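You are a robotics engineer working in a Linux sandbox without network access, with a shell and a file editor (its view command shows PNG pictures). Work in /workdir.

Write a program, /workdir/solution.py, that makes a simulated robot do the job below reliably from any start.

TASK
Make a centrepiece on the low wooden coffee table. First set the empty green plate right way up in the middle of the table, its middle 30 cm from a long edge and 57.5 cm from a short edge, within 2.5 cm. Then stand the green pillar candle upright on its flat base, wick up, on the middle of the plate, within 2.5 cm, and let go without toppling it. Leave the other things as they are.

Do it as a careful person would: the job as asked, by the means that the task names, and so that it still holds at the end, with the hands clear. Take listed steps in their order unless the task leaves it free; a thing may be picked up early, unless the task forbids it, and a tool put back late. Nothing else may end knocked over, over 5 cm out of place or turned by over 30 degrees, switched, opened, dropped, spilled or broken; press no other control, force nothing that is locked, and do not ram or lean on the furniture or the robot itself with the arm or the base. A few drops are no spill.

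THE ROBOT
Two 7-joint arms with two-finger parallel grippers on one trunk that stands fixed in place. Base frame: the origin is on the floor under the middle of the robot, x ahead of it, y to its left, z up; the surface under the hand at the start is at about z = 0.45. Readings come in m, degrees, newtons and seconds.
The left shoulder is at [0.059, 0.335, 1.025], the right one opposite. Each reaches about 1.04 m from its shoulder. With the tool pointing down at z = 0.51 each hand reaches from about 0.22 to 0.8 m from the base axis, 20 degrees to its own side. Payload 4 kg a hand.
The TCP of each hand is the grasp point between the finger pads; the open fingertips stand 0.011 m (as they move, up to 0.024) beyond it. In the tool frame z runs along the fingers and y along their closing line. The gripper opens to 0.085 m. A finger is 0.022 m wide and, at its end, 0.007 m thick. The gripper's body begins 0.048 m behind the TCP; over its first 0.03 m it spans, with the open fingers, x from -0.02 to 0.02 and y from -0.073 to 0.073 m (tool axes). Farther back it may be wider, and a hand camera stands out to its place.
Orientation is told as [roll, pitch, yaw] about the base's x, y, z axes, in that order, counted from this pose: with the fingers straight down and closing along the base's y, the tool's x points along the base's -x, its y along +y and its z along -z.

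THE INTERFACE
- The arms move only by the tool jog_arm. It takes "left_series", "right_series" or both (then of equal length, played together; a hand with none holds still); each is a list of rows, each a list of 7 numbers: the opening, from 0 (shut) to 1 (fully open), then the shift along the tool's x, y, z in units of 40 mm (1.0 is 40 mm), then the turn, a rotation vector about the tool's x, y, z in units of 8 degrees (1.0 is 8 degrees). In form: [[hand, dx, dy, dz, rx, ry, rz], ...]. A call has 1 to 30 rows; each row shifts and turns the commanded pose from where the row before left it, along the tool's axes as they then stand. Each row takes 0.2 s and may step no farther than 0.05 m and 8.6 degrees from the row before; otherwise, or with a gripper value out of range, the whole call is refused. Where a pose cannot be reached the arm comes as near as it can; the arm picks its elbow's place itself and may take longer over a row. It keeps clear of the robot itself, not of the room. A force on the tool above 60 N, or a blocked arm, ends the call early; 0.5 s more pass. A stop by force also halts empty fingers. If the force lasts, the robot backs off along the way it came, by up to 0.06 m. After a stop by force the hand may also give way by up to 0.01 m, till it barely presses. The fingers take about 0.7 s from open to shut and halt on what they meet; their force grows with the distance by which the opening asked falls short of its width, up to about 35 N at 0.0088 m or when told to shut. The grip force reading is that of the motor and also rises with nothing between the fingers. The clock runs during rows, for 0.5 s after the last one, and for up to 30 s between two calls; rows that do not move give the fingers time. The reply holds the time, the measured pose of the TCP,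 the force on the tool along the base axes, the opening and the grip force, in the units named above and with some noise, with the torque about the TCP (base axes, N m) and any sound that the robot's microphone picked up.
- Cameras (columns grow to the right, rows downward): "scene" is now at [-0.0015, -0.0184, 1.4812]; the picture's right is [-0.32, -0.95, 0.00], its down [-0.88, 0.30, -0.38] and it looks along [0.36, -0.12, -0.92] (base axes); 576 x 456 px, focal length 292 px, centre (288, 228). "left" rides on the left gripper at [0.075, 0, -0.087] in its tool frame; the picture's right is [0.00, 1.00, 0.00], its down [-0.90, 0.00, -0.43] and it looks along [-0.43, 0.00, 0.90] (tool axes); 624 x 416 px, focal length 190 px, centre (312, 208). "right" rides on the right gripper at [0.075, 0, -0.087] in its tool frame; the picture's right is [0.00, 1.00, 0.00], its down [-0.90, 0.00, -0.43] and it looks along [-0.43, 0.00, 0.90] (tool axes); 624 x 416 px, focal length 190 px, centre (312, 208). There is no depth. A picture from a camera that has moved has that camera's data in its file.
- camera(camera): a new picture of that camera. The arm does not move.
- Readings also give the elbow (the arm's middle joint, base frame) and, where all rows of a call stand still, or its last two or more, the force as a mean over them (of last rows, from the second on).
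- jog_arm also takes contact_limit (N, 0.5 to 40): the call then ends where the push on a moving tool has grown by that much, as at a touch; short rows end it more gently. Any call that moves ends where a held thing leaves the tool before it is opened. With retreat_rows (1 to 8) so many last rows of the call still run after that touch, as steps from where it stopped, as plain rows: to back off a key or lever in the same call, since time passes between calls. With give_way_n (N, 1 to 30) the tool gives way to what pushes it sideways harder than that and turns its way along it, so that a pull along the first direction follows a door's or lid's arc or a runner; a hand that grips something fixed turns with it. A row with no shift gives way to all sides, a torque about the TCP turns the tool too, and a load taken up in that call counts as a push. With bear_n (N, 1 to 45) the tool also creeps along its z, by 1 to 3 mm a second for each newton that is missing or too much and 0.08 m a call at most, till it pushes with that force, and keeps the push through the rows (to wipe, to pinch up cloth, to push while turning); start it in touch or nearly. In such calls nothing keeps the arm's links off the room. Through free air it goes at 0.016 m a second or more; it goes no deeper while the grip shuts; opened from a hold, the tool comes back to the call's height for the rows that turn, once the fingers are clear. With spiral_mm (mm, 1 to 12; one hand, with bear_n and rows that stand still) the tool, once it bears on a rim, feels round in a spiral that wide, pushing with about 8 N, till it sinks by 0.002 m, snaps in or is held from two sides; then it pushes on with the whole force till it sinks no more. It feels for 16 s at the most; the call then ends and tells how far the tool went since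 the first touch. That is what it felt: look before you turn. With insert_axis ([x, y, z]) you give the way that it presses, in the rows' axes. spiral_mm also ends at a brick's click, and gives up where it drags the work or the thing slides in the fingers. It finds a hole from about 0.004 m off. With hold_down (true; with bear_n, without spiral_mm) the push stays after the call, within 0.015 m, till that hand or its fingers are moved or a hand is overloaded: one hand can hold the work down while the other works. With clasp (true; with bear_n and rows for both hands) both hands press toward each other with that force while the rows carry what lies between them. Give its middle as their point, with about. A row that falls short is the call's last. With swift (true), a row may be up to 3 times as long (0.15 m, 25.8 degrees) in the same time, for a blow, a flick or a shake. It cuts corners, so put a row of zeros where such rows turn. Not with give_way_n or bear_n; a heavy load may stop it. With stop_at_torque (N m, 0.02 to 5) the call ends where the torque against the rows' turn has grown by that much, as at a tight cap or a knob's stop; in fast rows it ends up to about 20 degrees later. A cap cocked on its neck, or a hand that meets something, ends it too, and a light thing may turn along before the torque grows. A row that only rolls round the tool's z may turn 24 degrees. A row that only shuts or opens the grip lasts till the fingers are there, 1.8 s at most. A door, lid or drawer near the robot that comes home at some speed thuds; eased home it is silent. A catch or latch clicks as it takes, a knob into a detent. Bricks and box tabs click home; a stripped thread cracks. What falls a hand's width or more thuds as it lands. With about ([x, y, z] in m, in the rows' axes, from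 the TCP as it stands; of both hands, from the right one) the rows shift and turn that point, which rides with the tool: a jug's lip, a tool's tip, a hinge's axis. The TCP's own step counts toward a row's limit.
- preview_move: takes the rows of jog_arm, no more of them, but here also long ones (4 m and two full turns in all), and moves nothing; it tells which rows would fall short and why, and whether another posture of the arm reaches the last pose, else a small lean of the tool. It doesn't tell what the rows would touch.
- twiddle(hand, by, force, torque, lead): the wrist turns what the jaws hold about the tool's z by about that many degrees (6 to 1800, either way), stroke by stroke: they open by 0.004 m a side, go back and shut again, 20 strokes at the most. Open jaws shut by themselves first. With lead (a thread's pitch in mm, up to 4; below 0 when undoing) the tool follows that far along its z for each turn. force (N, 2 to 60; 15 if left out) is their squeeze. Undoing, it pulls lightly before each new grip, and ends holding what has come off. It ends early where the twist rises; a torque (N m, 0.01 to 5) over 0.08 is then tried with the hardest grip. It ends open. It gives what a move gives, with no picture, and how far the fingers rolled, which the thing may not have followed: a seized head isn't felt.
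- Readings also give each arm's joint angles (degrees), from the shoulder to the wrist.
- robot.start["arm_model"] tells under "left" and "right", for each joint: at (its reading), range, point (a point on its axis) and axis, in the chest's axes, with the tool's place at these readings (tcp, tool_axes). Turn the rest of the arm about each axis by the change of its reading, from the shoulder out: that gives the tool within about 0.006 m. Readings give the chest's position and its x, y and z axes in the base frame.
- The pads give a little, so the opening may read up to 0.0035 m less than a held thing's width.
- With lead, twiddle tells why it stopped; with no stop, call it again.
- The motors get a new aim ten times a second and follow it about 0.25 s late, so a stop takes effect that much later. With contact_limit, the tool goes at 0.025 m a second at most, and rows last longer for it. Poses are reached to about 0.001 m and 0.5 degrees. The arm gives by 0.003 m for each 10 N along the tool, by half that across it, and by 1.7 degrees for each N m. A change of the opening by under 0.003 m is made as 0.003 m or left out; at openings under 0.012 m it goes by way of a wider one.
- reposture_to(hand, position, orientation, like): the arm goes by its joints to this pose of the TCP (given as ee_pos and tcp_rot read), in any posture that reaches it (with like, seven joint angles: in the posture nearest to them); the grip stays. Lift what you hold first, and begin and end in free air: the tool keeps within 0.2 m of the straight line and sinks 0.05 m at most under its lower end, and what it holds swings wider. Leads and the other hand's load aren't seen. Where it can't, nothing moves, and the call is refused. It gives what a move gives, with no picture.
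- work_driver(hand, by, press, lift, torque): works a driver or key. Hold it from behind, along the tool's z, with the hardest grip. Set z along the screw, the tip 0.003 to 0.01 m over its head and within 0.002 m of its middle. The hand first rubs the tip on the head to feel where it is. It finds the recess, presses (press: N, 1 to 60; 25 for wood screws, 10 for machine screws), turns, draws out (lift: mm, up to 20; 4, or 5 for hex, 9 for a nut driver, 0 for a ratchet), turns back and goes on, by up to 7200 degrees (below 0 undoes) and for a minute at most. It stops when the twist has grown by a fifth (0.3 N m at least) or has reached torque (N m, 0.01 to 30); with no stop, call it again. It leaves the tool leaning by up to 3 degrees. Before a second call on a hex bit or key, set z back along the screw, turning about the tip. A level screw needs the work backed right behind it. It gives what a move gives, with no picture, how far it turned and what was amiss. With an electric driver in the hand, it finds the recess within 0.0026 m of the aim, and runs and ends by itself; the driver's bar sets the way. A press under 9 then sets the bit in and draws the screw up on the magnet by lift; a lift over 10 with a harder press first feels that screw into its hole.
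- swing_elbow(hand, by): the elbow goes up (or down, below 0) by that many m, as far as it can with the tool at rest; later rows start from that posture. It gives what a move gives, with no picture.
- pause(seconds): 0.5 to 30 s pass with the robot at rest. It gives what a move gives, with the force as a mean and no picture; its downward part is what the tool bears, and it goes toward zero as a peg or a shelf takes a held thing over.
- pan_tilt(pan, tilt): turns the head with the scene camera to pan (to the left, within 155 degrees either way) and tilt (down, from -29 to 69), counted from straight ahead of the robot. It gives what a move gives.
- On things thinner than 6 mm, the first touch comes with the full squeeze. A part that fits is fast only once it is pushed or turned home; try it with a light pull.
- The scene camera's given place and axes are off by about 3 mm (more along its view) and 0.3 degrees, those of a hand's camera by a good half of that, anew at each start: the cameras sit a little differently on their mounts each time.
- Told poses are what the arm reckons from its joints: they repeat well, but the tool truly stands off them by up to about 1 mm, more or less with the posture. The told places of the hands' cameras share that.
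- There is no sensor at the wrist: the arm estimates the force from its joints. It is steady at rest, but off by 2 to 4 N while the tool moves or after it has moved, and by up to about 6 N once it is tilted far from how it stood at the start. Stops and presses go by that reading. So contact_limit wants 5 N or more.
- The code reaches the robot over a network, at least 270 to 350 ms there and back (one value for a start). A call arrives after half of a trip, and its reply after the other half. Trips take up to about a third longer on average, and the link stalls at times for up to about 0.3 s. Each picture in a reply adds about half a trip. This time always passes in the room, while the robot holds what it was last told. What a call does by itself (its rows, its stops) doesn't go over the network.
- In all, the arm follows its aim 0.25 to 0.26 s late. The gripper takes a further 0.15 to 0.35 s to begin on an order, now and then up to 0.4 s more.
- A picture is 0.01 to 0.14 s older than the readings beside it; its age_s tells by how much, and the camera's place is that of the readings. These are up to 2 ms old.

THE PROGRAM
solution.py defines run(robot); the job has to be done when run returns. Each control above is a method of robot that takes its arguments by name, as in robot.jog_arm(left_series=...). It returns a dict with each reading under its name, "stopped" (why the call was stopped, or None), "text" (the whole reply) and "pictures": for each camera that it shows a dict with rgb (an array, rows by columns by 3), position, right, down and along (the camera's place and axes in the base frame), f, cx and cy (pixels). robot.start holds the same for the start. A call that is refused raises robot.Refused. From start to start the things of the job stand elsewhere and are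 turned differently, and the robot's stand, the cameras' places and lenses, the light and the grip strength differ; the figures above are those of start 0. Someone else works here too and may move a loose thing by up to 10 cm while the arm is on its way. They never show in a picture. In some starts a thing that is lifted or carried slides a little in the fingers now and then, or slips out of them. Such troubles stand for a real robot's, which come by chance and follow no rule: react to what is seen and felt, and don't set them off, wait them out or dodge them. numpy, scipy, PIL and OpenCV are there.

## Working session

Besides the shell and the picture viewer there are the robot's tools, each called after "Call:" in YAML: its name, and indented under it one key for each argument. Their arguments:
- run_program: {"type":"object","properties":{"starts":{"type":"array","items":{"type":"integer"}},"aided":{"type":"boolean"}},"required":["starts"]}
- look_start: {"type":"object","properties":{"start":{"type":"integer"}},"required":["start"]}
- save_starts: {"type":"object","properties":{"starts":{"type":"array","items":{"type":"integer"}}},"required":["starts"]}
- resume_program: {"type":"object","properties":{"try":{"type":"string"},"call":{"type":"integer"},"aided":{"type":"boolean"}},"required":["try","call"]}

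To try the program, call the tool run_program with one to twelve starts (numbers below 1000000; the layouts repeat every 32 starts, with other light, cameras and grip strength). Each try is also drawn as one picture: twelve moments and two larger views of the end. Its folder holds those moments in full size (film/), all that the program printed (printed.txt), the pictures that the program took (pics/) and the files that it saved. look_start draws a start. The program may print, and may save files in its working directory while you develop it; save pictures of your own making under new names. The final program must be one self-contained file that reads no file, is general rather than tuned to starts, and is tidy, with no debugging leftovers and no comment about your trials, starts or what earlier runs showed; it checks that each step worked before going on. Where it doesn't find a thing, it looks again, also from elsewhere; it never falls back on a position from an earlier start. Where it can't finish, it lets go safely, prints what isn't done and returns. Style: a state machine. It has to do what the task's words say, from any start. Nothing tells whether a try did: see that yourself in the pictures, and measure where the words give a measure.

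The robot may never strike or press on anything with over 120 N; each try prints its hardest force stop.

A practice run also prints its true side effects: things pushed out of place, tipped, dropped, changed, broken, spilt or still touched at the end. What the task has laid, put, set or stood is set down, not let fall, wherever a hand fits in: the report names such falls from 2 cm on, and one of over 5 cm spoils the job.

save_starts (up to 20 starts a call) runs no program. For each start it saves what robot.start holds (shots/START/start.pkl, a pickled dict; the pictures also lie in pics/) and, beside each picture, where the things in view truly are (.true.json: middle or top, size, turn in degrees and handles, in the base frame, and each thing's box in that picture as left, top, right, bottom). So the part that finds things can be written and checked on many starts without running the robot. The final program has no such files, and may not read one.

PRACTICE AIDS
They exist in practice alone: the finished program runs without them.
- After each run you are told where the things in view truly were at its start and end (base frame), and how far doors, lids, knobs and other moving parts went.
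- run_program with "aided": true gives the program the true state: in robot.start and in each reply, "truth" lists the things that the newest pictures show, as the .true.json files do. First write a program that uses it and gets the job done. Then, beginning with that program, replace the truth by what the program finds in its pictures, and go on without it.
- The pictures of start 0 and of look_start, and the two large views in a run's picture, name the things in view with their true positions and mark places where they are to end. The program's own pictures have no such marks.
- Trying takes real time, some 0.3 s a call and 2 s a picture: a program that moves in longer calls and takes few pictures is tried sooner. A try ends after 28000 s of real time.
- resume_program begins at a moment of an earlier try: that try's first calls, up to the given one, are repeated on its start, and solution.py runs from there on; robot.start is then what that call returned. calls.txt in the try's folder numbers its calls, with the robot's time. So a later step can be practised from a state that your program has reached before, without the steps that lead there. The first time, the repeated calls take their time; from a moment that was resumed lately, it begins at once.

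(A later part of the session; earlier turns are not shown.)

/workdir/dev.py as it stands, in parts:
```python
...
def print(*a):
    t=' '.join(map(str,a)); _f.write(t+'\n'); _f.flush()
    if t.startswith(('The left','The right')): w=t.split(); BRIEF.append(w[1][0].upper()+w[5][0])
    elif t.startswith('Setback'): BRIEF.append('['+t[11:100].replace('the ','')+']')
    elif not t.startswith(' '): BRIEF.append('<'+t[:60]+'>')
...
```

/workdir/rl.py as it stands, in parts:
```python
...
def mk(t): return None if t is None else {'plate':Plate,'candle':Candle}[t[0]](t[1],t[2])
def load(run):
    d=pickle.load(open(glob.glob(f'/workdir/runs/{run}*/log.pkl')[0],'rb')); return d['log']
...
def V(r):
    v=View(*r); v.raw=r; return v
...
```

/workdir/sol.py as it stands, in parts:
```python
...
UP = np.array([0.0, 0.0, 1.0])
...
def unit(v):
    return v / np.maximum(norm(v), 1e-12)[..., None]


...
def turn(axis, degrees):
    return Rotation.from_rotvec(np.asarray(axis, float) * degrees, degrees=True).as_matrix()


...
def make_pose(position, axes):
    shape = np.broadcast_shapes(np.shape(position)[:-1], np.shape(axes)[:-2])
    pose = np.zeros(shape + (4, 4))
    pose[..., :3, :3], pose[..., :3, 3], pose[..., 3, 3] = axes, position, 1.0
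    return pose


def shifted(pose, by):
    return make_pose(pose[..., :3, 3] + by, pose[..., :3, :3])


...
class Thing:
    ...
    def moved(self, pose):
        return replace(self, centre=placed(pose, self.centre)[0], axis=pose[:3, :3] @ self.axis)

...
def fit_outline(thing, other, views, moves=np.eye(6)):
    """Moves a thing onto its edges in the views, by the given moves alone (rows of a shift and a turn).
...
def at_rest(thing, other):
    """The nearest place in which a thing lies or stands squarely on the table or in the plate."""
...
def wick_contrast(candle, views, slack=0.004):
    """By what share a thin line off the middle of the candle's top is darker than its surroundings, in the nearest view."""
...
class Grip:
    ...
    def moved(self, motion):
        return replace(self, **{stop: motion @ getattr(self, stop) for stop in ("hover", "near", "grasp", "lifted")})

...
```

```bash
cd /workdir && for s in 83 84; do echo "== $s"; cat runs/028_start$s/dev.txt | cut -c1-190; done
```

```text
== 83
  survey 36s p err [0, -4, 0] t0/0 c err [0, -2, 0] t90/90
The right hand moves the candle to [ 0.689 -0.161  0.51 ].
    30 pick az44/el60 put az-15/el30 cost 0.5/1.8 fall 0.020
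  wick 0.23
  held c err [1, 1, -3] t90/90 moved [12, 0, 22] 0deg sect [30, 23] gap 0.0655 F3
Setback in GRASP: the candle does not sit well in the fingers.
  held c err [1, 1, -3] t90/90 moved [0, 0, 0] 0deg sect [30, 23] gap 0.0655 F3
  survey 138s p err [0, -5, 0] t0/0 c err [0, -2, 1] t90/90
The right hand moves the candle to [ 0.689 -0.161  0.51 ].
    40 pick az43/el50 put az45/el40 cost 0.4/1.6 fall 0.023
  wick 0.34
  held c err [0, 0, -1] t90/90 moved [16, 0, 17] 0deg sect [29, 24] gap 0.0637 F3
Setback in GRASP: the candle does not sit well in the fingers.
  held c err [0, 0, -1] t90/90 moved [0, 0, 0] 0deg sect [29, 24] gap 0.0637 F3
  survey 236s p err [1, -5, 0] t0/0 c err [0, -2, 0] t90/90
The right hand moves the candle to [ 0.689 -0.161  0.51 ].
    40 pick az44/el50 put az30/el40 cost 0.7/1.9 fall 0.021
  wick 0.47
  held c err [2, 1, -3] t90/90 moved [1, 0, 5] 0deg sect [10, 27] gap 0.0639 F36
  held c err [2, 1, -3] t76/77 moved [-1, 0, 1] 0deg sect [10, 29] gap 0.0639 F37
  held c err [2, -1, -3] t38/38 moved [-2, 0, 1] 0deg sect [10, 31] gap 0.0637 F36
  held c err [0, 0, -2] t9/10 moved [-3, 0, 3] 0deg sect [10, 36] gap 0.0637 F36
  held c err [0, -1, -2] t0/2 moved [0, 0, 0] 0deg sect [10, 36] gap 0.0637 F37
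  held c err [0, 0, -2] t0/2 moved [0, 0, 1] 0deg sect [10, 36] gap 0.0637 F36
  survey 362s p err [0, -5, 0] t0/0 c err [-1, -2, 0] t0/0
The left hand moves the plate to [ 0.477 -0.161  0.461].
    -1 pick az-90/el30 put az-90/el30 cost 1.3/4.0 fall 0.038
Setback in REACH: the left hand did not arrive (out of reach).
  survey 420s p err [1, -5, 0] t0/0 c err [0, -2, 0] t0/0
The left hand moves the plate to [ 0.477 -0.161  0.461].
    -1 pick az-90/el30 put az-90/el30 cost 1.3/4.0 fall 0.038
    [jog_arm stopped: stopped in row 1 (left hand): the force on the tool changed by as much as was asked; the c]
Setback in GRASP: the left hand did not arrive (stopped in row 1 (left hand): the force on the tool changed by as much as was asked; the commanded pose now lies on the row's line, as far alo
  survey 484s p err [0, -5, 0] t0/0 c err [0, -2, 0] t0/0
The right hand moves the plate to [ 0.477 -0.161  0.461].
    -1 pick az90/el30 put az90/el30 cost 1.4/4.1 fall 0.038
  held p err [-4, -4, 1] t1/2 moved [0, 0, 7] 0deg sect [99, 11] gap 0.0039 F34
  held p err [-4, -4, 2] t0/1 moved [1, 0, 0] 0deg sect [99, 11] gap 0.0039 F33
  held p err [-5, -4, 2] t0/1 moved [0, 0, 0] 0deg sect [99, 11] gap 0.0039 F34
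  held p err [-3, -4, 2] t0/1 moved [-2, 0, 0] 0deg sect [99, 11] gap 0.0039 F34
  held p err [-1, -3, 2] t0/1 moved [-1, 0, 1] 0deg sect [100, 11] gap 0.0039 F34
  survey 576s p err [-1, -4, 0] t0/0 c err [0, -2, 0] t0/0
The right hand moves the candle to [ 0.479 -0.162  0.515].
    40 pick az75/el40 put az90/el40 cost 0.4/2.0 fall 0.044
Setback in REACH: the candle is no longer where it was.
  survey 638s p err [-1, -4, 0] t0/0 c err [-1, -2, 0] t0/0
The right hand moves the candle to [ 0.479 -0.162  0.515].
    40 pick az-0/el40 put az-45/el40 cost 0.3/3.0 fall 0.044
  wick 0.36
  held c err [2, 0, -4] t0/0 moved [-2, 0, 4] 0deg sect [8, 29] gap 0.066 F37
  held c err [3, 0, -3] t0/0 moved [-1, 0, 1] 0deg sect [8, 30] gap 0.0655 F35
  held c err [3, -1, -3] t0/0 moved [0, 0, 0] 0deg sect [8, 30] gap 0.0655 F35
  held c err [3, -1, -4] t0/0 moved [0, 0, 1] 0deg sect [8, 31] gap 0.0655 F36
  held c err [2, -3, -4] t0/0 moved [1, 0, 1] 0deg sect [9, 31] gap 0.0655 F35
  held c err [3, -3, -4] t0/0 moved [0, 0, 0] 0deg sect [9, 31] gap 0.0655 F35
  survey 736s p err [-1, -3, 0] t0/0 c err [1, -4, 0] t0/0
The centrepiece is made.
== 84
  survey 33s p err [0, 1, 0] t0/0 c err [1, 1, 0] t90/90
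The right hand moves the candle to [ 0.353 -0.316  0.51 ].
    40 pick az67/el46 put az-105/el40 cost 0.9/2.2 fall 0.024
  wick 0.75
  held c err [1, 0, 0] t90/90 moved [0, 0, 1] 0deg sect [7, 26] gap 0.0656 F31
  held c err [0, 0, 1] t59/59 moved [0, 0, -1] 0deg sect [6, 25] gap 0.0656 F31
    [jog_arm stopped: stopped in row 8 (right hand): the held thing left the tool; the commanded pose is now the]
Setback in CARRY: the candle has slipped out of the fingers.
  survey 132s p err [1, 0, 0] t0/0 c err [0, 0, 0] t90/90
The right hand moves the candle to [ 0.317 -0.281  0.51 ].
    40 pick az84/el46 put az-120/el40 cost 0.7/1.8 fall 0.022
  wick 0.72
  held c err [1, -2, 1] t90/89 moved [12, 0, 13] 0deg sect [24, 24] gap 0.064 F30
Setback in GRASP: the candle does not sit well in the fingers.
  held c err [1, -1, 1] t90/89 moved [0, 0, 0] 0deg sect [24, 24] gap 0.064 F30
  survey 221s p err [1, 0, 0] t0/0 c err [0, 1, 1] t90/90
The right hand moves the candle to [ 0.441 -0.369  0.51 ].
    40 pick az84/el46 put az-120/el40 cost 0.7/1.8 fall 0.022
  wick 0.67
  held c err [0, -1, 1] t90/90 moved [0, 0, 2] 0deg sect [8, 27] gap 0.0656 F31
  held c err [1, -1, 3] t72/69 moved [2, 0, 1] 0deg sect [10, 26] gap 0.0637 F25
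  held c err [1, 0, 4] t48/45 moved [0, 0, 0] 0deg sect [10, 26] gap 0.0637 F26
  held c err [2, 2, 3] t24/21 moved [0, 0, -1] 0deg sect [9, 25] gap 0.0637 F26
  held c err [2, 3, 2] t0/4 moved [1, 0, 0] 0deg sect [10, 25] gap 0.0637 F26
  held c err [2, 3, 2] t0/3 moved [0, 0, 0] 0deg sect [9, 25] gap 0.0637 F25
  survey 335s p err [1, 0, 0] t0/0 c err [1, 0, 0] t0/0
The left hand moves the plate to [ 0.476 -0.157  0.461].
    -1 pick az-90/el30 put az-90/el30 cost 1.3/3.8 fall 0.038
  held p err [-2, -2, 3] t1/4 moved [-6, 0, 17] 0deg sect [108, 13] gap 0.0049 F29
  held p err [-2, -2, 4] t0/3 moved [0, 0, 0] 0deg sect [108, 13] gap 0.0049 F28
  held p err [-2, -1, 4] t0/3 moved [0, 0, 0] 0deg sect [108, 13] gap 0.0049 F29
  held p err [0, -3, 4] t1/3 moved [1, 0, 1] 0deg sect [109, 14] gap 0.0049 F28
  held p err [0, -2, 3] t0/3 moved [1, 0, 0] 0deg sect [109, 14] gap 0.0049 F28
    [ time_s: 413.9 left_ee_pos: [0.652, 0.3222, 0.8795] left_tcp_rot: [21.9, 20.1, 142.7] left_contact_force: [0.2, -3.8, 0.4 ]
  survey 422s p err [1, 0, 0] t0/0 c err [0, -1, 0] t0/0
The left hand moves the candle to [ 0.478 -0.155  0.515].
    40 pick az-60/el40 put az-75/el40 cost 0.4/1.9 fall 0.044
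Setback in REACH: the candle is no longer where it was.
  survey 478s p err [1, 0, 0] t0/0 c err [0, -1, 0] t0/0
The right hand moves the candle to [ 0.478 -0.155  0.515].
    40 pick az-105/el40 put az-60/el40 cost 0.4/2.0 fall 0.044
  wick 0.61
  held c err [1, 1, 2] t0/0 moved [1, 0, -1] 0deg sect [6, 24] gap 0.0651 F30
  held c err [0, 1, 2] t0/0 moved [1, 0, 1] 0deg sect [7, 23] gap 0.0651 F30
  held c err [1, 1, 2] t0/0 moved [0, 0, 0] 0deg sect [7, 24] gap 0.0651 F31
  held c err [0, -1, 2] t0/0 moved [0, 0, 1] 0deg sect [7, 24] gap 0.0651 F31
  held c err [0, 0, 1] t0/0 moved [-1, 0, 1] 0deg sect [8, 25] gap 0.0645 F28
  held c err [0, -1, 1] t0/0 moved [0, 0, 0] 0deg sect [8, 25] gap 0.0645 F28
  survey 578s p err [1, 1, 0] t0/0 c err [1, -1, 0] t0/0
The centrepiece is made.
```

```bash
cd /workdir && for s in 91 92; do echo "== $s"; cat runs/028_start$s/dev.txt | cut -c1-190; done; for s in 86 90; do grep -v held runs/028_start$s/dev.txt | cut -c1-150; done
```

```text
== 91
  survey 37s p err [2, -1, 0] t0/0 c err [2, -1, 0] t90/90
The right hand moves the candle to [ 0.725 -0.125  0.51 ].
    40 pick az66/el46 put az30/el40 cost 1.6/2.7 fall 0.023
  wick 0.65
  held c err [2, 0, -1] t90/90 moved [-1, 0, 1] 0deg sect [6, 27] gap 0.0656 F32
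    [jog_arm stopped: stopped in row 8 (right hand): the held thing left the tool; the commanded pose is now the]
Setback in CARRY: the candle has slipped out of the fingers.
  survey 142s p err [2, -2, 0] t0/0 c err [1, -1, 1] t90/90
The right hand moves the candle to [ 0.725 -0.054  0.51 ].
    40 pick az67/el46 put az30/el40 cost 1.6/2.7 fall 0.023
  wick 0.43
  held c err [2, -2, 0] t90/90 moved [12, 0, 18] 0deg sect [28, 28] gap 0.0615 F31
Setback in GRASP: the candle does not sit well in the fingers.
  held c err [2, -2, 0] t90/90 moved [0, 0, 0] 0deg sect [28, 28] gap 0.0615 F31
  survey 242s p err [2, -2, 0] t0/0 c err [2, -1, 1] t90/90
The right hand moves the candle to [ 0.512 -0.336  0.51 ].
    40 pick az71/el46 put az-90/el40 cost 1.4/2.8 fall 0.022
  wick 0.79
  held c err [1, 0, 0] t90/90 moved [-1, 0, 4] 0deg sect [9, 28] gap 0.0656 F32
    [jog_arm stopped: stopped in row 6 (right hand): the held thing left the tool; the commanded pose is now the]
Setback in CARRY: the candle has slipped out of the fingers.
  survey 330s p err [3, -2, 0] t0/0 c err [1, -1, 0] t90/90
The right hand moves the candle to [ 0.725 -0.125  0.51 ].
    40 pick az79/el46 put az30/el40 cost 1.5/2.8 fall 0.022
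  wick 0.61
  held c err [1, 0, 0] t90/90 moved [0, 0, 2] 0deg sect [8, 27] gap 0.0653 F32
  held c err [1, -1, -1] t75/75 moved [1, 0, 1] 0deg sect [9, 27] gap 0.0644 F30
  held c err [0, -2, -1] t37/37 moved [1, 0, 2] 0deg sect [11, 27] gap 0.0636 F28
  held c err [-1, -1, -1] t9/10 moved [0, 0, -1] 0deg sect [10, 27] gap 0.0636 F28
  held c err [-1, -1, 0] t0/2 moved [1, 0, 0] 0deg sect [11, 26] gap 0.0636 F28
  held c err [0, -1, 0] t0/2 moved [0, 0, 0] 0deg sect [11, 26] gap 0.0636 F28
  survey 449s p err [3, -2, 0] t0/0 c err [1, -2, 0] t0/0
The left hand moves the plate to [ 0.513 -0.124  0.461].
    -1 pick az-90/el30 put az-90/el30 cost 1.4/4.1 fall 0.038
  held p err [1, -2, -1] t1/2 moved [-2, 0, 13] 0deg sect [104, 12] gap 0.0041 F29
  held p err [2, -3, 1] t0/2 moved [0, 0, 1] 0deg sect [105, 13] gap 0.0041 F29
  held p err [1, -3, 0] t0/1 moved [0, 0, 0] 0deg sect [105, 13] gap 0.0041 F28
  held p err [2, -3, 1] t0/1 moved [0, 0, 1] 0deg sect [106, 13] gap 0.0041 F29
  held p err [2, -3, 1] t0/2 moved [0, 0, 0] 0deg sect [106, 13] gap 0.0041 F29
  survey 534s p err [1, -1, 0] t0/0 c err [1, -2, 0] t0/0
The left hand moves the candle to [ 0.514 -0.124  0.515].
    40 pick az-75/el40 put az-120/el40 cost 0.3/1.8 fall 0.044
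  wick 0.79
  held c err [1, 1, 3] t0/1 moved [1, 0, -2] 0deg sect [5, 23] gap 0.066 F31
  held c err [0, 0, 3] t0/0 moved [0, 0, 0] 0deg sect [5, 22] gap 0.066 F32
  held c err [0, 0, 2] t0/0 moved [0, 0, 1] 0deg sect [6, 23] gap 0.066 F31
  held c err [1, 0, 2] t0/0 moved [-1, 0, -1] 0deg sect [4, 23] gap 0.066 F32
  held c err [-1, -1, 3] t0/0 moved [0, 0, 1] 0deg sect [5, 23] gap 0.066 F32
  held c err [-1, -1, 2] t0/0 moved [0, 0, 0] 0deg sect [6, 23] gap 0.066 F32
  survey 624s p err [2, 0, 0] t0/0 c err [1, -1, 0] t0/0
The centrepiece is made.
== 92
  survey 34s p err [0, 0, 0] t0/0 c err [0, 1, 0] t90/90
The left hand moves the plate to [ 0.512 -0.123  0.461].
    -1 pick az-90/el30 put az-90/el30 cost 1.3/3.8 fall 0.038
  held p err [-1, -4, -2] t1/2 moved [-1, 0, 16] 0deg sect [107, 13] gap 0.0044 F35
  held p err [0, -4, -1] t0/1 moved [0, 0, -1] 0deg sect [106, 13] gap 0.0044 F35
  held p err [0, -4, -2] t0/1 moved [-1, 0, 0] 0deg sect [106, 13] gap 0.0044 F35
  held p err [-1, -3, -2] t0/1 moved [-1, 0, 1] 0deg sect [107, 13] gap 0.0044 F35
  held p err [-1, -3, -1] t0/1 moved [0, 0, 0] 0deg sect [108, 13] gap 0.0044 F35
  survey 121s p err [0, 0, 0] t0/0 c err [0, 1, 0] t90/90
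The right hand moves the candle to [ 0.514 -0.12   0.515].
    30 pick az44/el60 put az90/el30 cost 0.6/2.3 fall 0.034
  wick 0.98
  held c err [3, 1, 1] t90/90 moved [1, 0, -1] 0deg sect [4, 22] gap 0.0653 F37
  held c err [5, 2, -1] t78/78 moved [-1, 0, 3] 0deg sect [6, 24] gap 0.0653 F37
  held c err [1, 1, -2] t56/56 moved [2, 0, -1] 0deg sect [7, 22] gap 0.0653 F37
  held c err [1, -2, 3] t29/29 moved [1, 0, -5] 0deg sect [3, 19] gap 0.0653 F38
  held c err [1, 14, -10] t12/0 moved [-2, 0, 20] 12deg sect [12, 34] gap 0.0653 F38
  held c err [1, 11, -11] t0/12 moved [2, 0, -2] 0deg sect [12, 31] gap 0.0653 F37
  survey 220s p err [0, 0, 0] t0/0 c err [-1, 0, 0] t0/0
The left hand moves the candle to [ 0.514 -0.12   0.515].
    40 pick az-105/el40 put az-105/el40 cost 0.2/1.1 fall 0.025
  wick 0.66
  held c err [1, 1, -3] t0/0 moved [0, 0, 4] 0deg sect [9, 28] gap 0.0656 F37
  held c err [1, 2, -2] t0/0 moved [0, 0, 0] 0deg sect [9, 27] gap 0.0656 F38
  held c err [1, 2, -3] t0/0 moved [0, 0, 0] 0deg sect [9, 28] gap 0.0656 F38
  held c err [2, 2, -4] t0/0 moved [0, 0, 0] 0deg sect [9, 28] gap 0.0656 F37
  held c err [2, 2, -3] t0/0 moved [0, 0, 0] 0deg sect [9, 28] gap 0.0656 F37
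  held c err [2, 1, -2] t0/0 moved [1, 0, 0] 0deg sect [9, 28] gap 0.0656 F37
  survey 306s p err [0, 0, 0] t0/0 c err [0, 0, 0] t0/0
The centrepiece is made.
  survey 37s p err [0, -2, 0] t0/0 c err [1, -1, 0] t90/90
The right hand moves the candle to [ 0.705 -0.178  0.51 ].
    40 pick az44/el50 put az60/el40 cost 0.5/1.8 fall 0.020
  wick 0.79
  survey 162s p err [-1, -1, 0] t0/0 c err [0, -3, 0] t0/0
The right hand moves the plate to [ 0.511 -0.125  0.461].
    -1 pick az75/el30 put az75/el30 cost 1.7/4.6 fall 0.038
  survey 251s p err [1, -2, 0] t0/0 c err [0, -3, 0] t0/0
The right hand moves the candle to [ 0.51  -0.126  0.515].
    40 pick az-30/el40 put az-60/el40 cost 0.3/2.0 fall 0.044
  wick 0.87
  survey 346s p err [0, -1, 0] t0/0 c err [0, -2, 0] t0/0
The centrepiece is made.
  survey 37s p err [0, 0, 0] t0/0 c err [0, 1, 0] t90/90
The right hand moves the candle to [ 0.759 -0.158  0.51 ].
    40 pick az44/el50 put az-0/el40 cost 0.5/1.6 fall 0.020
  wick 0.85
  survey 169s p err [0, 1, 0] t0/0 c err [0, 0, 0] t0/0
The right hand moves the plate to [ 0.547 -0.157  0.461].
    -1 pick az75/el30 put az75/el30 cost 1.5/4.3 fall 0.038
  survey 263s p err [-1, 0, 0] t0/0 c err [0, -1, 0] t0/0
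The right hand moves the candle to [ 0.548 -0.163  0.515].
    40 pick az-0/el40 put az-30/el40 cost 0.3/1.9 fall 0.044
  wick 1.16
  survey 364s p err [-1, 0, 0] t0/0 c err [-1, 0, 0] t0/0
The centrepiece is made.
```

```bash
cd /workdir && cat rl.py; ls runs/028_start83; python3 rl.py 028_start83 | cut -c1-140 | tail -40
```

```text
"""run log tools: rl.py run idx [cam] -> draws fits"""
from lab import *
import sys
def mk(t): return None if t is None else {'plate':Plate,'candle':Candle}[t[0]](t[1],t[2])
def load(run):
    d=pickle.load(open(glob.glob(f'/workdir/runs/{run}*/log.pkl')[0],'rb')); return d['log']
def draw(v,things,col=(255,255,0),im=None):
    if im is None: im=v.raw[0]['rgb'].copy() if hasattr(v,'raw') else v.rgb.astype(np.uint8)
    for th in things:
        if th is None: continue
        for q in v.project(outline(th,v,90)[0]):
            if np.abs(q).max()<2000: cv2.circle(im,tuple(int(round(x)) for x in q),0,col)
    return im
def V(r):
    v=View(*r); v.raw=r; return v
def tile(ims,n,name):
    h=max(i.shape[0] for i in ims); w=max(i.shape[1] for i in ims)
    ims=[np.pad(i,((0,h-i.shape[0]),(0,w-i.shape[1]),(0,0))) for i in ims]; ims+=[ims[0]*0]*(-len(ims)%n)
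    cv2.imwrite(name,np.vstack([np.hstack(ims[i:i+n]) for i in range(0,len(ims),n)])[...,::-1])
if __name__=='__main__':
    L=load(sys.argv[1])
    if len(sys.argv)==2:
        print([(i,e['name'][:5],e['kind']) for i,e in enumerate(L)])
    else:
        ims=[]
        for a in sys.argv[2:]:
            i,*c=a.split(':'); e=L[int(i)]; vs=e['views'][-3:]
            if c: vs=[vs[-1] if len(vs)<3 else vs[1+HANDS.index(e['hand'])]] if c[0]=='h' else [e['views'][int(c[0])]]
            for r in vs:
                im=draw(V(r),[mk(t) for t in e['after']]); cv2.putText(im,f"{i} {e['name']}",(5,15),0,.5,(255,255,255)); ims.append(im)
        tile(ims,3,'v/t.png')
calls.txt
dev.txt
film
film.png
log.pkl
pics
printed.txt
solution.py
[(0, 'surve', None), (1, 'aim', 'candle'), (2, 'aim', 'candle'), (3, 'aim', 'candle'), (4, 'confi', 'candle'), (5, 'measu', 'candle'), (6, '
```

```bash
cd /workdir && sed -n 225,262p runs/028_start83/calls.txt | cut -c1-220
```

```text
225 436.4 s camera
226 436.9 s camera
227 439.9 s jog_arm
228 440.3 s camera
229 440.9 s camera
230 441.4 s camera
231 443.6 s jog_arm
232 443.9 s camera
233 444.5 s camera
234 445.2 s camera
235 447.0 s jog_arm
236 449.1 s jog_arm
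237 450.1 s jog_arm
238 452.4 s jog_arm
239 453.9 s pan_tilt
240 457.4 s reposture_to
241 460.9 s reposture_to
242 463.6 s reposture_to
243 466.6 s jog_arm
244 467.0 s camera
245 467.5 s camera
246 471.2 s jog_arm
247 471.7 s camera
248 472.2 s camera
249 475.2 s jog_arm
250 475.6 s camera
251 476.2 s camera
252 479.7 s jog_arm
253 480.0 s camera
254 480.6 s camera
255 483.9 s jog_arm
256 484.2 s camera
257 484.9 s camera
258 485.5 s camera
259 495.4 s jog_arm
260 498.4 s reposture_to
261 501.5 s reposture_to
262 502.6 s jog_arm
```

```bash
cd /workdir && cat lab.py | head -30; python3 - <<'E'
from rl import *
L=load('028_start83')
for i,e in enumerate(L):
    if i<24: continue
    r=e['readings']; h=e['hand']
    print(i,e['name'],e['kind'],h, r['time_s'], (r[h+'_ee_pos'],r[h+'_joint angles'],r[h+'_contact_force']) if h and e['name']=='aim' else '')
E
```

```text
import pickle,glob,json,os,time,subprocess,numpy as np,cv2
src=''.join(open(f).read() for f in sorted(glob.glob('/workdir/parts/p*.py')))
if not os.path.exists('/workdir/sol.py') or open('/workdir/sol.py').read()!=src:
    open(f'/workdir/sol{os.getpid()}.tmp','w').write(src); os.replace(f'/workdir/sol{os.getpid()}.tmp','/workdir/sol.py')
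from sol import *
import sol
def truth_things(t):
    out={}
    for key,cls in (('side plate',Plate),('pillar candle',Candle)):
        if key in t:
            a=t[key]; out[cls.NAME]=(np.array(a['centre']),a['yaw'],a['tilt'])
    return out
def truth_table(t):
    a=t['coffee table top']; return Table(np.array(a['top']),a['yaw']+90)
def surveys():
    for f in sorted(glob.glob('/workdir/runs/016*/survey.pkl')):
        d=pickle.load(open(f,'rb')); yield f.split('/')[-2],d
class Fake:
    class Refused(Exception): pass
    def __init__(s,st): s.start=st
def shots():
    for s in sorted(int(x) for x in os.listdir('/workdir/shots')):
        d=pickle.load(open(f'/workdir/shots/{s}/start.pkl','rb')); th={}
        for f in glob.glob(f'/workdir/shots/{s}/pics/*.true.json'):
            for t in json.load(open(f))['things']:
                if 'size' in t or t['name'] not in th: th[t['name']]=t
        rig=Rig(Fake(d))
        yield s,[rig.view(c,p) for c,p in d['pictures'].items()],th,rig
24 measure_held candle right 322.5 
25 survey candle right 362.4 
26 aim plate left 376.1 ([0.4545, 0.204, 0.7199], [-18.3, 67.3, 2.4, 107.3, -68.9, 64.1, 85.3], [1.6, 1.2, -2.9])
27 aim plate left 381.1 ([0.457, 0.2112, 0.5261], [-20.3, 96.0, 1.7, 81.6, -68.1, 65.5, 86.2], [1.6, 1.1, -1.1])
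28 survey plate left 420.3 
29 aim plate left 435.0 ([0.4564, 0.2041, 0.7208], [-18.1, 67.1, 2.5, 106.9, -68.5, 64.3, 84.4], [2.7, 1.6, -1.8])
30 aim plate left 439.9 ([0.4585, 0.2115, 0.525], [-20.5, 96.5, 1.5, 81.0, -68.0, 65.9, 86.6], [2.7, 0.8, -3.1])
31 aim plate left 443.6 ([0.456, 0.1613, 0.478], [-16.1, 101.8, -1.7, 78.6, -73.5, 60.0, 89.5], [0.6, 5.7, 12.1])
32 survey plate left 483.9 
33 aim plate right 502.6 ([0.4546, -0.1382, 0.7199], [-8.0, 67.0, 4.2, 110.7, -79.9, 64.2, -91.7], [0.9, -0.1, 0.0])
34 aim plate right 507.2 ([0.4537, -0.1351, 0.5415], [-8.4, 92.2, 3.0, 91.7, -84.0, 62.8, -85.3], [1.2, 1.3, -0.2])
35 aim plate right 510.6 ([0.4518, -0.0941, 0.481], [-4.8, 100.2, 0.0, 83.6, -87.3, 59.5, -85.9], [0.7, 0.8, -0.7])
36 measure_held plate right 518.3 
37 measure_held plate right 522.3 
38 measure_held plate right 526.3 
39 measure_held plate right 530.4 
40 measure_held plate right 535.0 
41 survey plate right 575.9 
42 aim candle right 596.4 ([0.6744, -0.2257, 0.7205], [-7.0, 68.5, 10.6, 77.7, 105.7, -63.3, -39.4], [1.1, -0.2, -0.3])
43 aim candle right 600.2 ([0.6751, -0.2245, 0.6267], [-8.1, 79.9, 8.9, 71.1, 102.5, -61.0, -34.7], [1.1, -0.6, -1.7])
44 survey candle right 637.8 
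45 aim candle right 654.4 ([0.6743, -0.2262, 0.7199], [23.4, 60.8, 11.3, 115.3, -10.3, -43.3, -11.5], [2.2, -0.7, -2.0])
46 aim candle right 658.2 ([0.6769, -0.2269, 0.6261], [23.1, 74.6, 10.8, 108.2, -10.7, -49.7, -14.4], [2.9, -1.6, -1.2])
47 aim candle right 661.5 ([0.699, -0.2258, 0.5675], [22.7, 82.7, 10.9, 98.2, -12.0, -47.5, -13.9], [1.6, -0.2, -1.0])
48 confirm_wick candle right 661.5 
49 measure_held candle right 670.0 
50 measure_held candle right 674.3 
51 measure_held candle right 678.7 
52 measure_held candle right 683.8 
53 measure_held candle right 688.4 
54 measure_held candle right 694.6 
55 survey candle right 736.2 
```

```bash
cd /workdir && python3 - <<'E'
from rl import *
L=load('028_start83')
for i in (25,26,27,29,30,31,33,34,35,42,43):
    e=L[i]; k=0 if e['kind']=='plate' or i==25 else 1
    th=mk(e['things'][k]); ot=mk(e['things'][1-k]); af=mk(e['after'][k]); t=e['truth']['side plate' if k==0 else 'pillar candle']
    s=f"{i} after err {((af.centre-t['centre'])*1000).round()} tilt {af.tilt:.1f}"
    if i!=25:
        vs=[V(r) for r in e['views'][-3:]]
        free,sh=fit_outline(th,ot,vs); rest,rs=fit_outline(at_rest(free,ot),ot,vs,np.eye(6)[[0,1,5]])
        s+=f" | free {((free.centre-t['centre'])*1000).round()} t{free.tilt:.1f} {sh:.2f} rest {((rest.centre-t['centre'])*1000).round()} {rs:.2f}"
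        s+=' views '+str([round(fit_outline(th,ot,[v],np.eye(6)[:2])[1],2) for v in vs])
    print(s)
E
python3 rl.py 028_start83 26 27 43
```

```text
25 after err [ 0. -5.  0.] tilt 0.0
26 after err [ 0. -2. -6.] tilt 3.6 | free [ 0. -2. -6.] t3.6 0.91 rest [4. 3. 0.] 0.70 views [np.float64(0.96), np.float64(0.91), np.float64(1.0)]
27 after err [ 0. -5. -4.] tilt 2.2 | free [ 0. -5. -4.] t2.2 0.95 rest [4. 5. 0.] 0.62 views [np.float64(0.93), np.float64(0.88), np.float64(1.0)]
29 after err [-0. -2. -6.] tilt 3.7 | free [-0. -2. -6.] t3.7 0.90 rest [4. 3. 0.] 0.68 views [np.float64(0.95), np.float64(0.92), np.float64(1.0)]
30 after err [-0. -5. -4.] tilt 2.2 | free [-0. -5. -4.] t2.2 0.94 rest [3. 5. 0.] 0.64 views [np.float64(0.93), np.float64(0.85), np.float64(1.0)]
31 after err [ 3. -0.  0.] tilt 0.0 | free [ 1. -6. -2.] t2.0 0.93 rest [ 3. -0.  0.] 0.79 views [np.float64(0.94), np.float64(0.89), np.float64(1.0)]
33 after err [-2. -2.  0.] tilt 0.0 | free [-2. -3.  1.] t0.8 0.94 rest [-2. -2.  0.] 0.93 views [np.float64(0.93), np.float64(0.92), np.float64(1.0)]
34 after err [-3. -6.  0.] tilt 0.0 | free [-2. -2. -2.] t0.5 0.87 rest [-3. -6.  0.] 0.91 views [np.float64(0.93), np.float64(0.76), np.float64(0.98)]
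35 after err [-4. -7.  0.] tilt 0.0 | free [-2. -3. -3.] t0.3 0.83 rest [-4. -7.  0.] 0.83 views [np.float64(0.93), np.float64(0.7), np.float64(0.84)]
42 after err [0. 0. 0.] tilt 0.0 | free [ 0. -1.  4.] t0.4 0.99 rest [0. 0. 0.] 0.99 views [np.float64(1.0), np.float64(1.0), np.float64(0.97)]
43 after err [-51.  65.   0.] tilt 0.0 | free [-45.  69.  -2.] t17.1 0.06 rest [-26.  73.   0.] 0.17 views [np.float64(0.03), np.float64(0.47), np.float64(0.05)]
```

View /workdir/v/t.png

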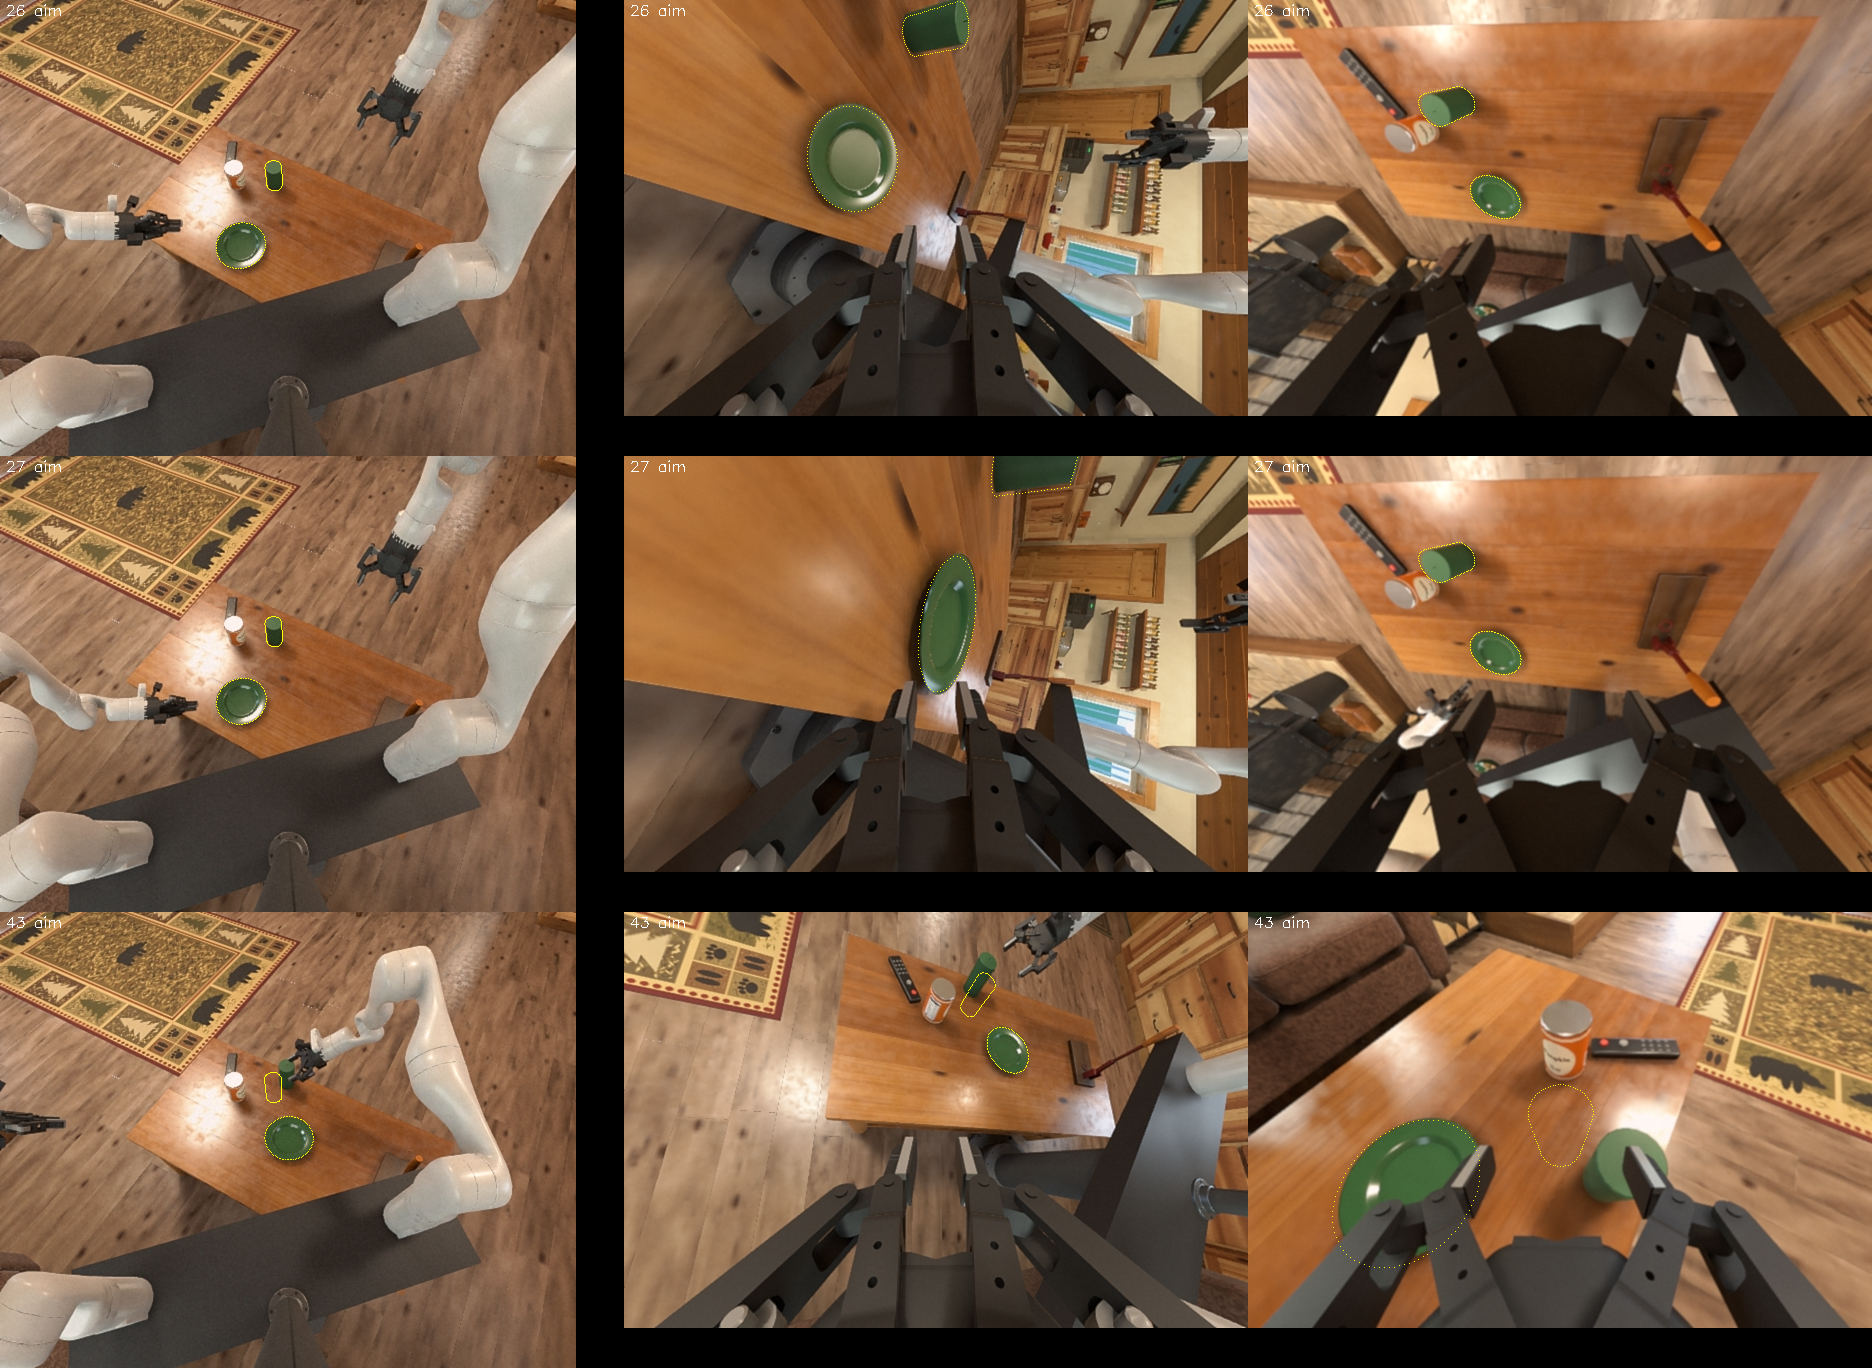

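```bash
cd /workdir
cat > t_depth.py <<'E'
from rl import *
for f in sorted(glob.glob('runs/02[08]*/log.pkl')+glob.glob('runs/029*/log.pkl')+glob.glob('runs/03*/log.pkl')):
    L=pickle.load(open(f,'rb'))['log']
    for a,b in zip(L,L[1:]):
        if a['name']=='aim' and b['name']=='measure_held' and a['kind']=='plate':
            t0=np.array(a['truth']['side plate']['centre']); t1=np.array(b['truth']['side plate']['centre'])
            if a['truth']['side plate']['tilt']>10: continue
            fw=unit(a['tool'][:3,2]*[1,1,0]); side=np.cross(UP,fw); e=a['after'][0][1]-t0
            loc=(np.linalg.inv(b['tool'])@np.append(t1,1))[:3]
            print(f.split('/')[1],a['hand'][0],f"az{np.degrees(np.arctan2(fw[1],fw[0])):.0f} aimerr fw {e@fw*1e3:.0f} side {e@side*1e3:.0f} z {e[2]*1e3:.0f} | nearz {a['tool'][2,3]:.4f} plate moved fw {(t1-t0)@fw*1e3:.0f} | in tool",(loc*1e3).round(),'F',b['readings'][a['hand']+'_grip_force'])
E
python3 t_depth.py
```

```text
020_start66 r az75 aimerr fw -5 side 1 z -0 | nearz 0.4815 plate moved fw 4 | in tool [ -1.  16. 101.] F 22.7
020_start68 r az75 aimerr fw -1 side 1 z -0 | nearz 0.4816 plate moved fw 4 | in tool [ 0. 17. 98.] F 36.6
020_start72 r az45 aimerr fw -3 side 0 z -0 | nearz 0.4809 plate moved fw 5 | in tool [  1. -15. 100.] F 23.4
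020_start72 l az-90 aimerr fw 2 side -0 z 0 | nearz 0.4816 plate moved fw 7 | in tool [ 1. 14. 98.] F 23.3
020_start73 l az-60 aimerr fw -9 side 4 z -0 | nearz 0.4811 plate moved fw 3 | in tool [ -4.  15. 104.] F 22.6
020_start74 r az60 aimerr fw -4 side 0 z -0 | nearz 0.4817 plate moved fw 3 | in tool [  2.  16. 100.] F 42.0
020_start76 r az75 aimerr fw -0 side 3 z 0 | nearz 0.4815 plate moved fw 5 | in tool [-4. 15. 98.] F 39.7
020_start77 r az105 aimerr fw -2 side 3 z 0 | nearz 0.4810 plate moved fw 9 | in tool [ -4.  14. 103.] F 28.3
020_start78 r az60 aimerr fw -1 side 2 z 0 | nearz 0.4809 plate moved fw 6 | in tool [ -1.  15. 100.] F 14.2
020_start78 r az75 aimerr fw -0 side 2 z 0 | nearz 0.4820 plate moved fw 5 | in tool [-1. 17. 97.] F 32.5
020_start79 l az-90 aimerr fw -6 side 2 z -0 | nearz 0.4812 plate moved fw 4 | in tool [ -3.  16. 102.] F 38.5
020_start79 l az-60 aimerr fw -6 side 1 z -0 | nearz 0.4820 plate moved fw 2 | in tool [ -1.  15. 101.] F 38.8
020_start80 r az75 aimerr fw -4 side 0 z -0 | nearz 0.4819 plate moved fw 5 | in tool [ -0.  15. 101.] F 28.3
020_start81 r az105 aimerr fw 2 side 3 z 0 | nearz 0.4818 plate moved fw 5 | in tool [-2. 15. 95.] F 31.7
020_start81 r az75 aimerr fw 4 side 3 z 0 | nearz 0.4820 plate moved fw 6 | in tool [-4. 16. 94.] F 32.3
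020_start82 r az90 aimerr fw -3 side -1 z -0 | nearz 0.4812 plate moved fw 4 | in tool [ 0. 15. 99.] F 17.5
028_start65 r az60 aimerr fw -2 side 0 z 0 | nearz 0.4812 plate moved fw 4 | in tool [ 1. 16. 98.] F 23.8
028_start71 r az75 aimerr fw -6 side 2 z 0 | nearz 0.4815 plate moved fw 3 | in tool [ -2.  15. 102.] F 29.7
028_start83 r az90 aimerr fw -7 side 4 z 0 | nearz 0.4810 plate moved fw 3 | in tool [ -4.  16. 102.] F 33.7
028_start84 l az-90 aimerr fw -9 side 3 z 0 | nearz 0.4810 plate moved fw 6 | in tool [ -3.  12. 107.] F 28.7
028_start86 r az75 aimerr fw -6 side 2 z 0 | nearz 0.4814 plate moved fw 3 | in tool [ -3.  16. 102.] F 19.8
028_start88 r az60 aimerr fw -1 side 1 z 0 | nearz 0.4813 plate moved fw 5 | in tool [  1. -15.  98.] F 16.8
028_start89 l az-75 aimerr fw 1 side 2 z -3 | nearz 0.4814 plate moved fw 2 | in tool [-2. 16. 94.] F 16.5
028_start90 r az75 aimerr fw -1 side 1 z 0 | nearz 0.4806 plate moved fw 5 | in tool [-1. 16. 99.] F 23.1
028_start91 l az-90 aimerr fw -6 side 4 z 0 | nearz 0.4817 plate moved fw 4 | in tool [ -2.  17. 102.] F 28.7
028_start92 l az-90 aimerr fw -5 side -1 z 0 | nearz 0.4816 plate moved fw 5 | in tool [ -1.  17. 102.] F 34.9
028_start93 r az76 aimerr fw -1 side 4 z 0 | nearz 0.4813 plate moved fw 6 | in tool [-5. 16. 99.] F 21.0
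028_start94 r az75 aimerr fw -6 side -0 z 0 | nearz 0.4813 plate moved fw 8 | in tool [  1.  14. 106.] F 21.5
```

```bash
cd /workdir && python3 - <<'E'
from rl import *
L=load('028_start92')
ids=[i for i,e in enumerate(L) if e['name']=='measure_held' and e['kind']=='candle'][:6]
print(ids)
for i in ids[4:5]:
    e=L[i]; held=mk(e['held']); tool=e['tool']; other=mk(e['things'][0]); views=[V(r) for r in e['views'][-3:]]
    closing=tool[:3,1]; slides=np.hstack([tool[:3,[0,2]].T,np.zeros((2,3))]); t=e['truth']['pillar candle']
    for slide,pivot in itertools.product((0,0.015,0.03),range(-24,25,6)):
        sunk=shifted(tool,-slide*(UP-closing*closing[2]))
        seen,share=fit_outline(held.moved(sunk@make_pose(np.zeros(3),turn([0,1,0],pivot))),other,views,slides)
        if share>.35: print(slide,pivot,((seen.centre-t['centre'])*1e3).round(),f"{seen.tilt:.0f} share {share:.2f} wick {wick_contrast(seen,views,slack=.0005):.2f}")
E
python3 rl.py 028_start92 $(python3 -c "
from rl import *
L=load('028_start92');print(*[i for i,e in enumerate(L) if e['name']=='measure_held' and e['kind']=='candle'][3:5])")
```

```text
[14, 15, 16, 17, 18, 19]
0 -24 [  1. -19.  13.] 24 share 0.57 wick 0.01
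0 -18 [ 1. -6.  2.] 18 share 0.50 wick 0.01
0 -12 [ 1. -3. -0.] 12 share 0.45 wick 0.01
0 -6 [ 1. -5.  2.] 6 share 0.47 wick 0.01
0 0 [ 1.  4. -7.] 0 share 0.50 wick 0.01
0 6 [ 1.  9. -9.] 6 share 0.47 wick 0.06
0 12 [  1.  14. -10.] 12 share 0.49 wick 0.11
0 18 [ 1. 12. -3.] 18 share 0.48 wick 0.02
0 24 [ 1.  8. 10.] 24 share 0.52 wick 0.01
0.015 -24 [ 1. -8.  4.] 24 share 0.52 wick 0.01
0.015 -18 [ 1. -6.  2.] 18 share 0.50 wick 0.01
0.015 -12 [ 1. -2. -3.] 12 share 0.44 wick 0.01
0.015 -6 [ 1. -6.  4.] 6 share 0.48 wick 0.01
0.015 0 [ 1.  5. -8.] 0 share 0.47 wick 0.01
0.015 6 [ 1.  9. -9.] 6 share 0.47 wick 0.05
0.015 12 [  1.  14. -10.] 12 share 0.49 wick 0.11
0.015 18 [ 1. 17. -7.] 18 share 0.46 wick 0.03
0.015 24 [ 1. 17. -2.] 24 share 0.47 wick 0.02
0.03 -24 [ 1. -8.  4.] 24 share 0.53 wick 0.01
0.03 -18 [ 1. -6.  2.] 18 share 0.50 wick 0.01
0.03 -12 [ 1. -2. -3.] 12 share 0.43 wick 0.01
0.03 -6 [ 1.  0. -5.] 6 share 0.46 wick 0.01
0.03 0 [ 1.  5. -8.] 0 share 0.47 wick 0.01
0.03 6 [ 1.  9. -9.] 6 share 0.46 wick 0.05
0.03 12 [ 1.  7. -2.] 12 share 0.50 wick 0.04
```

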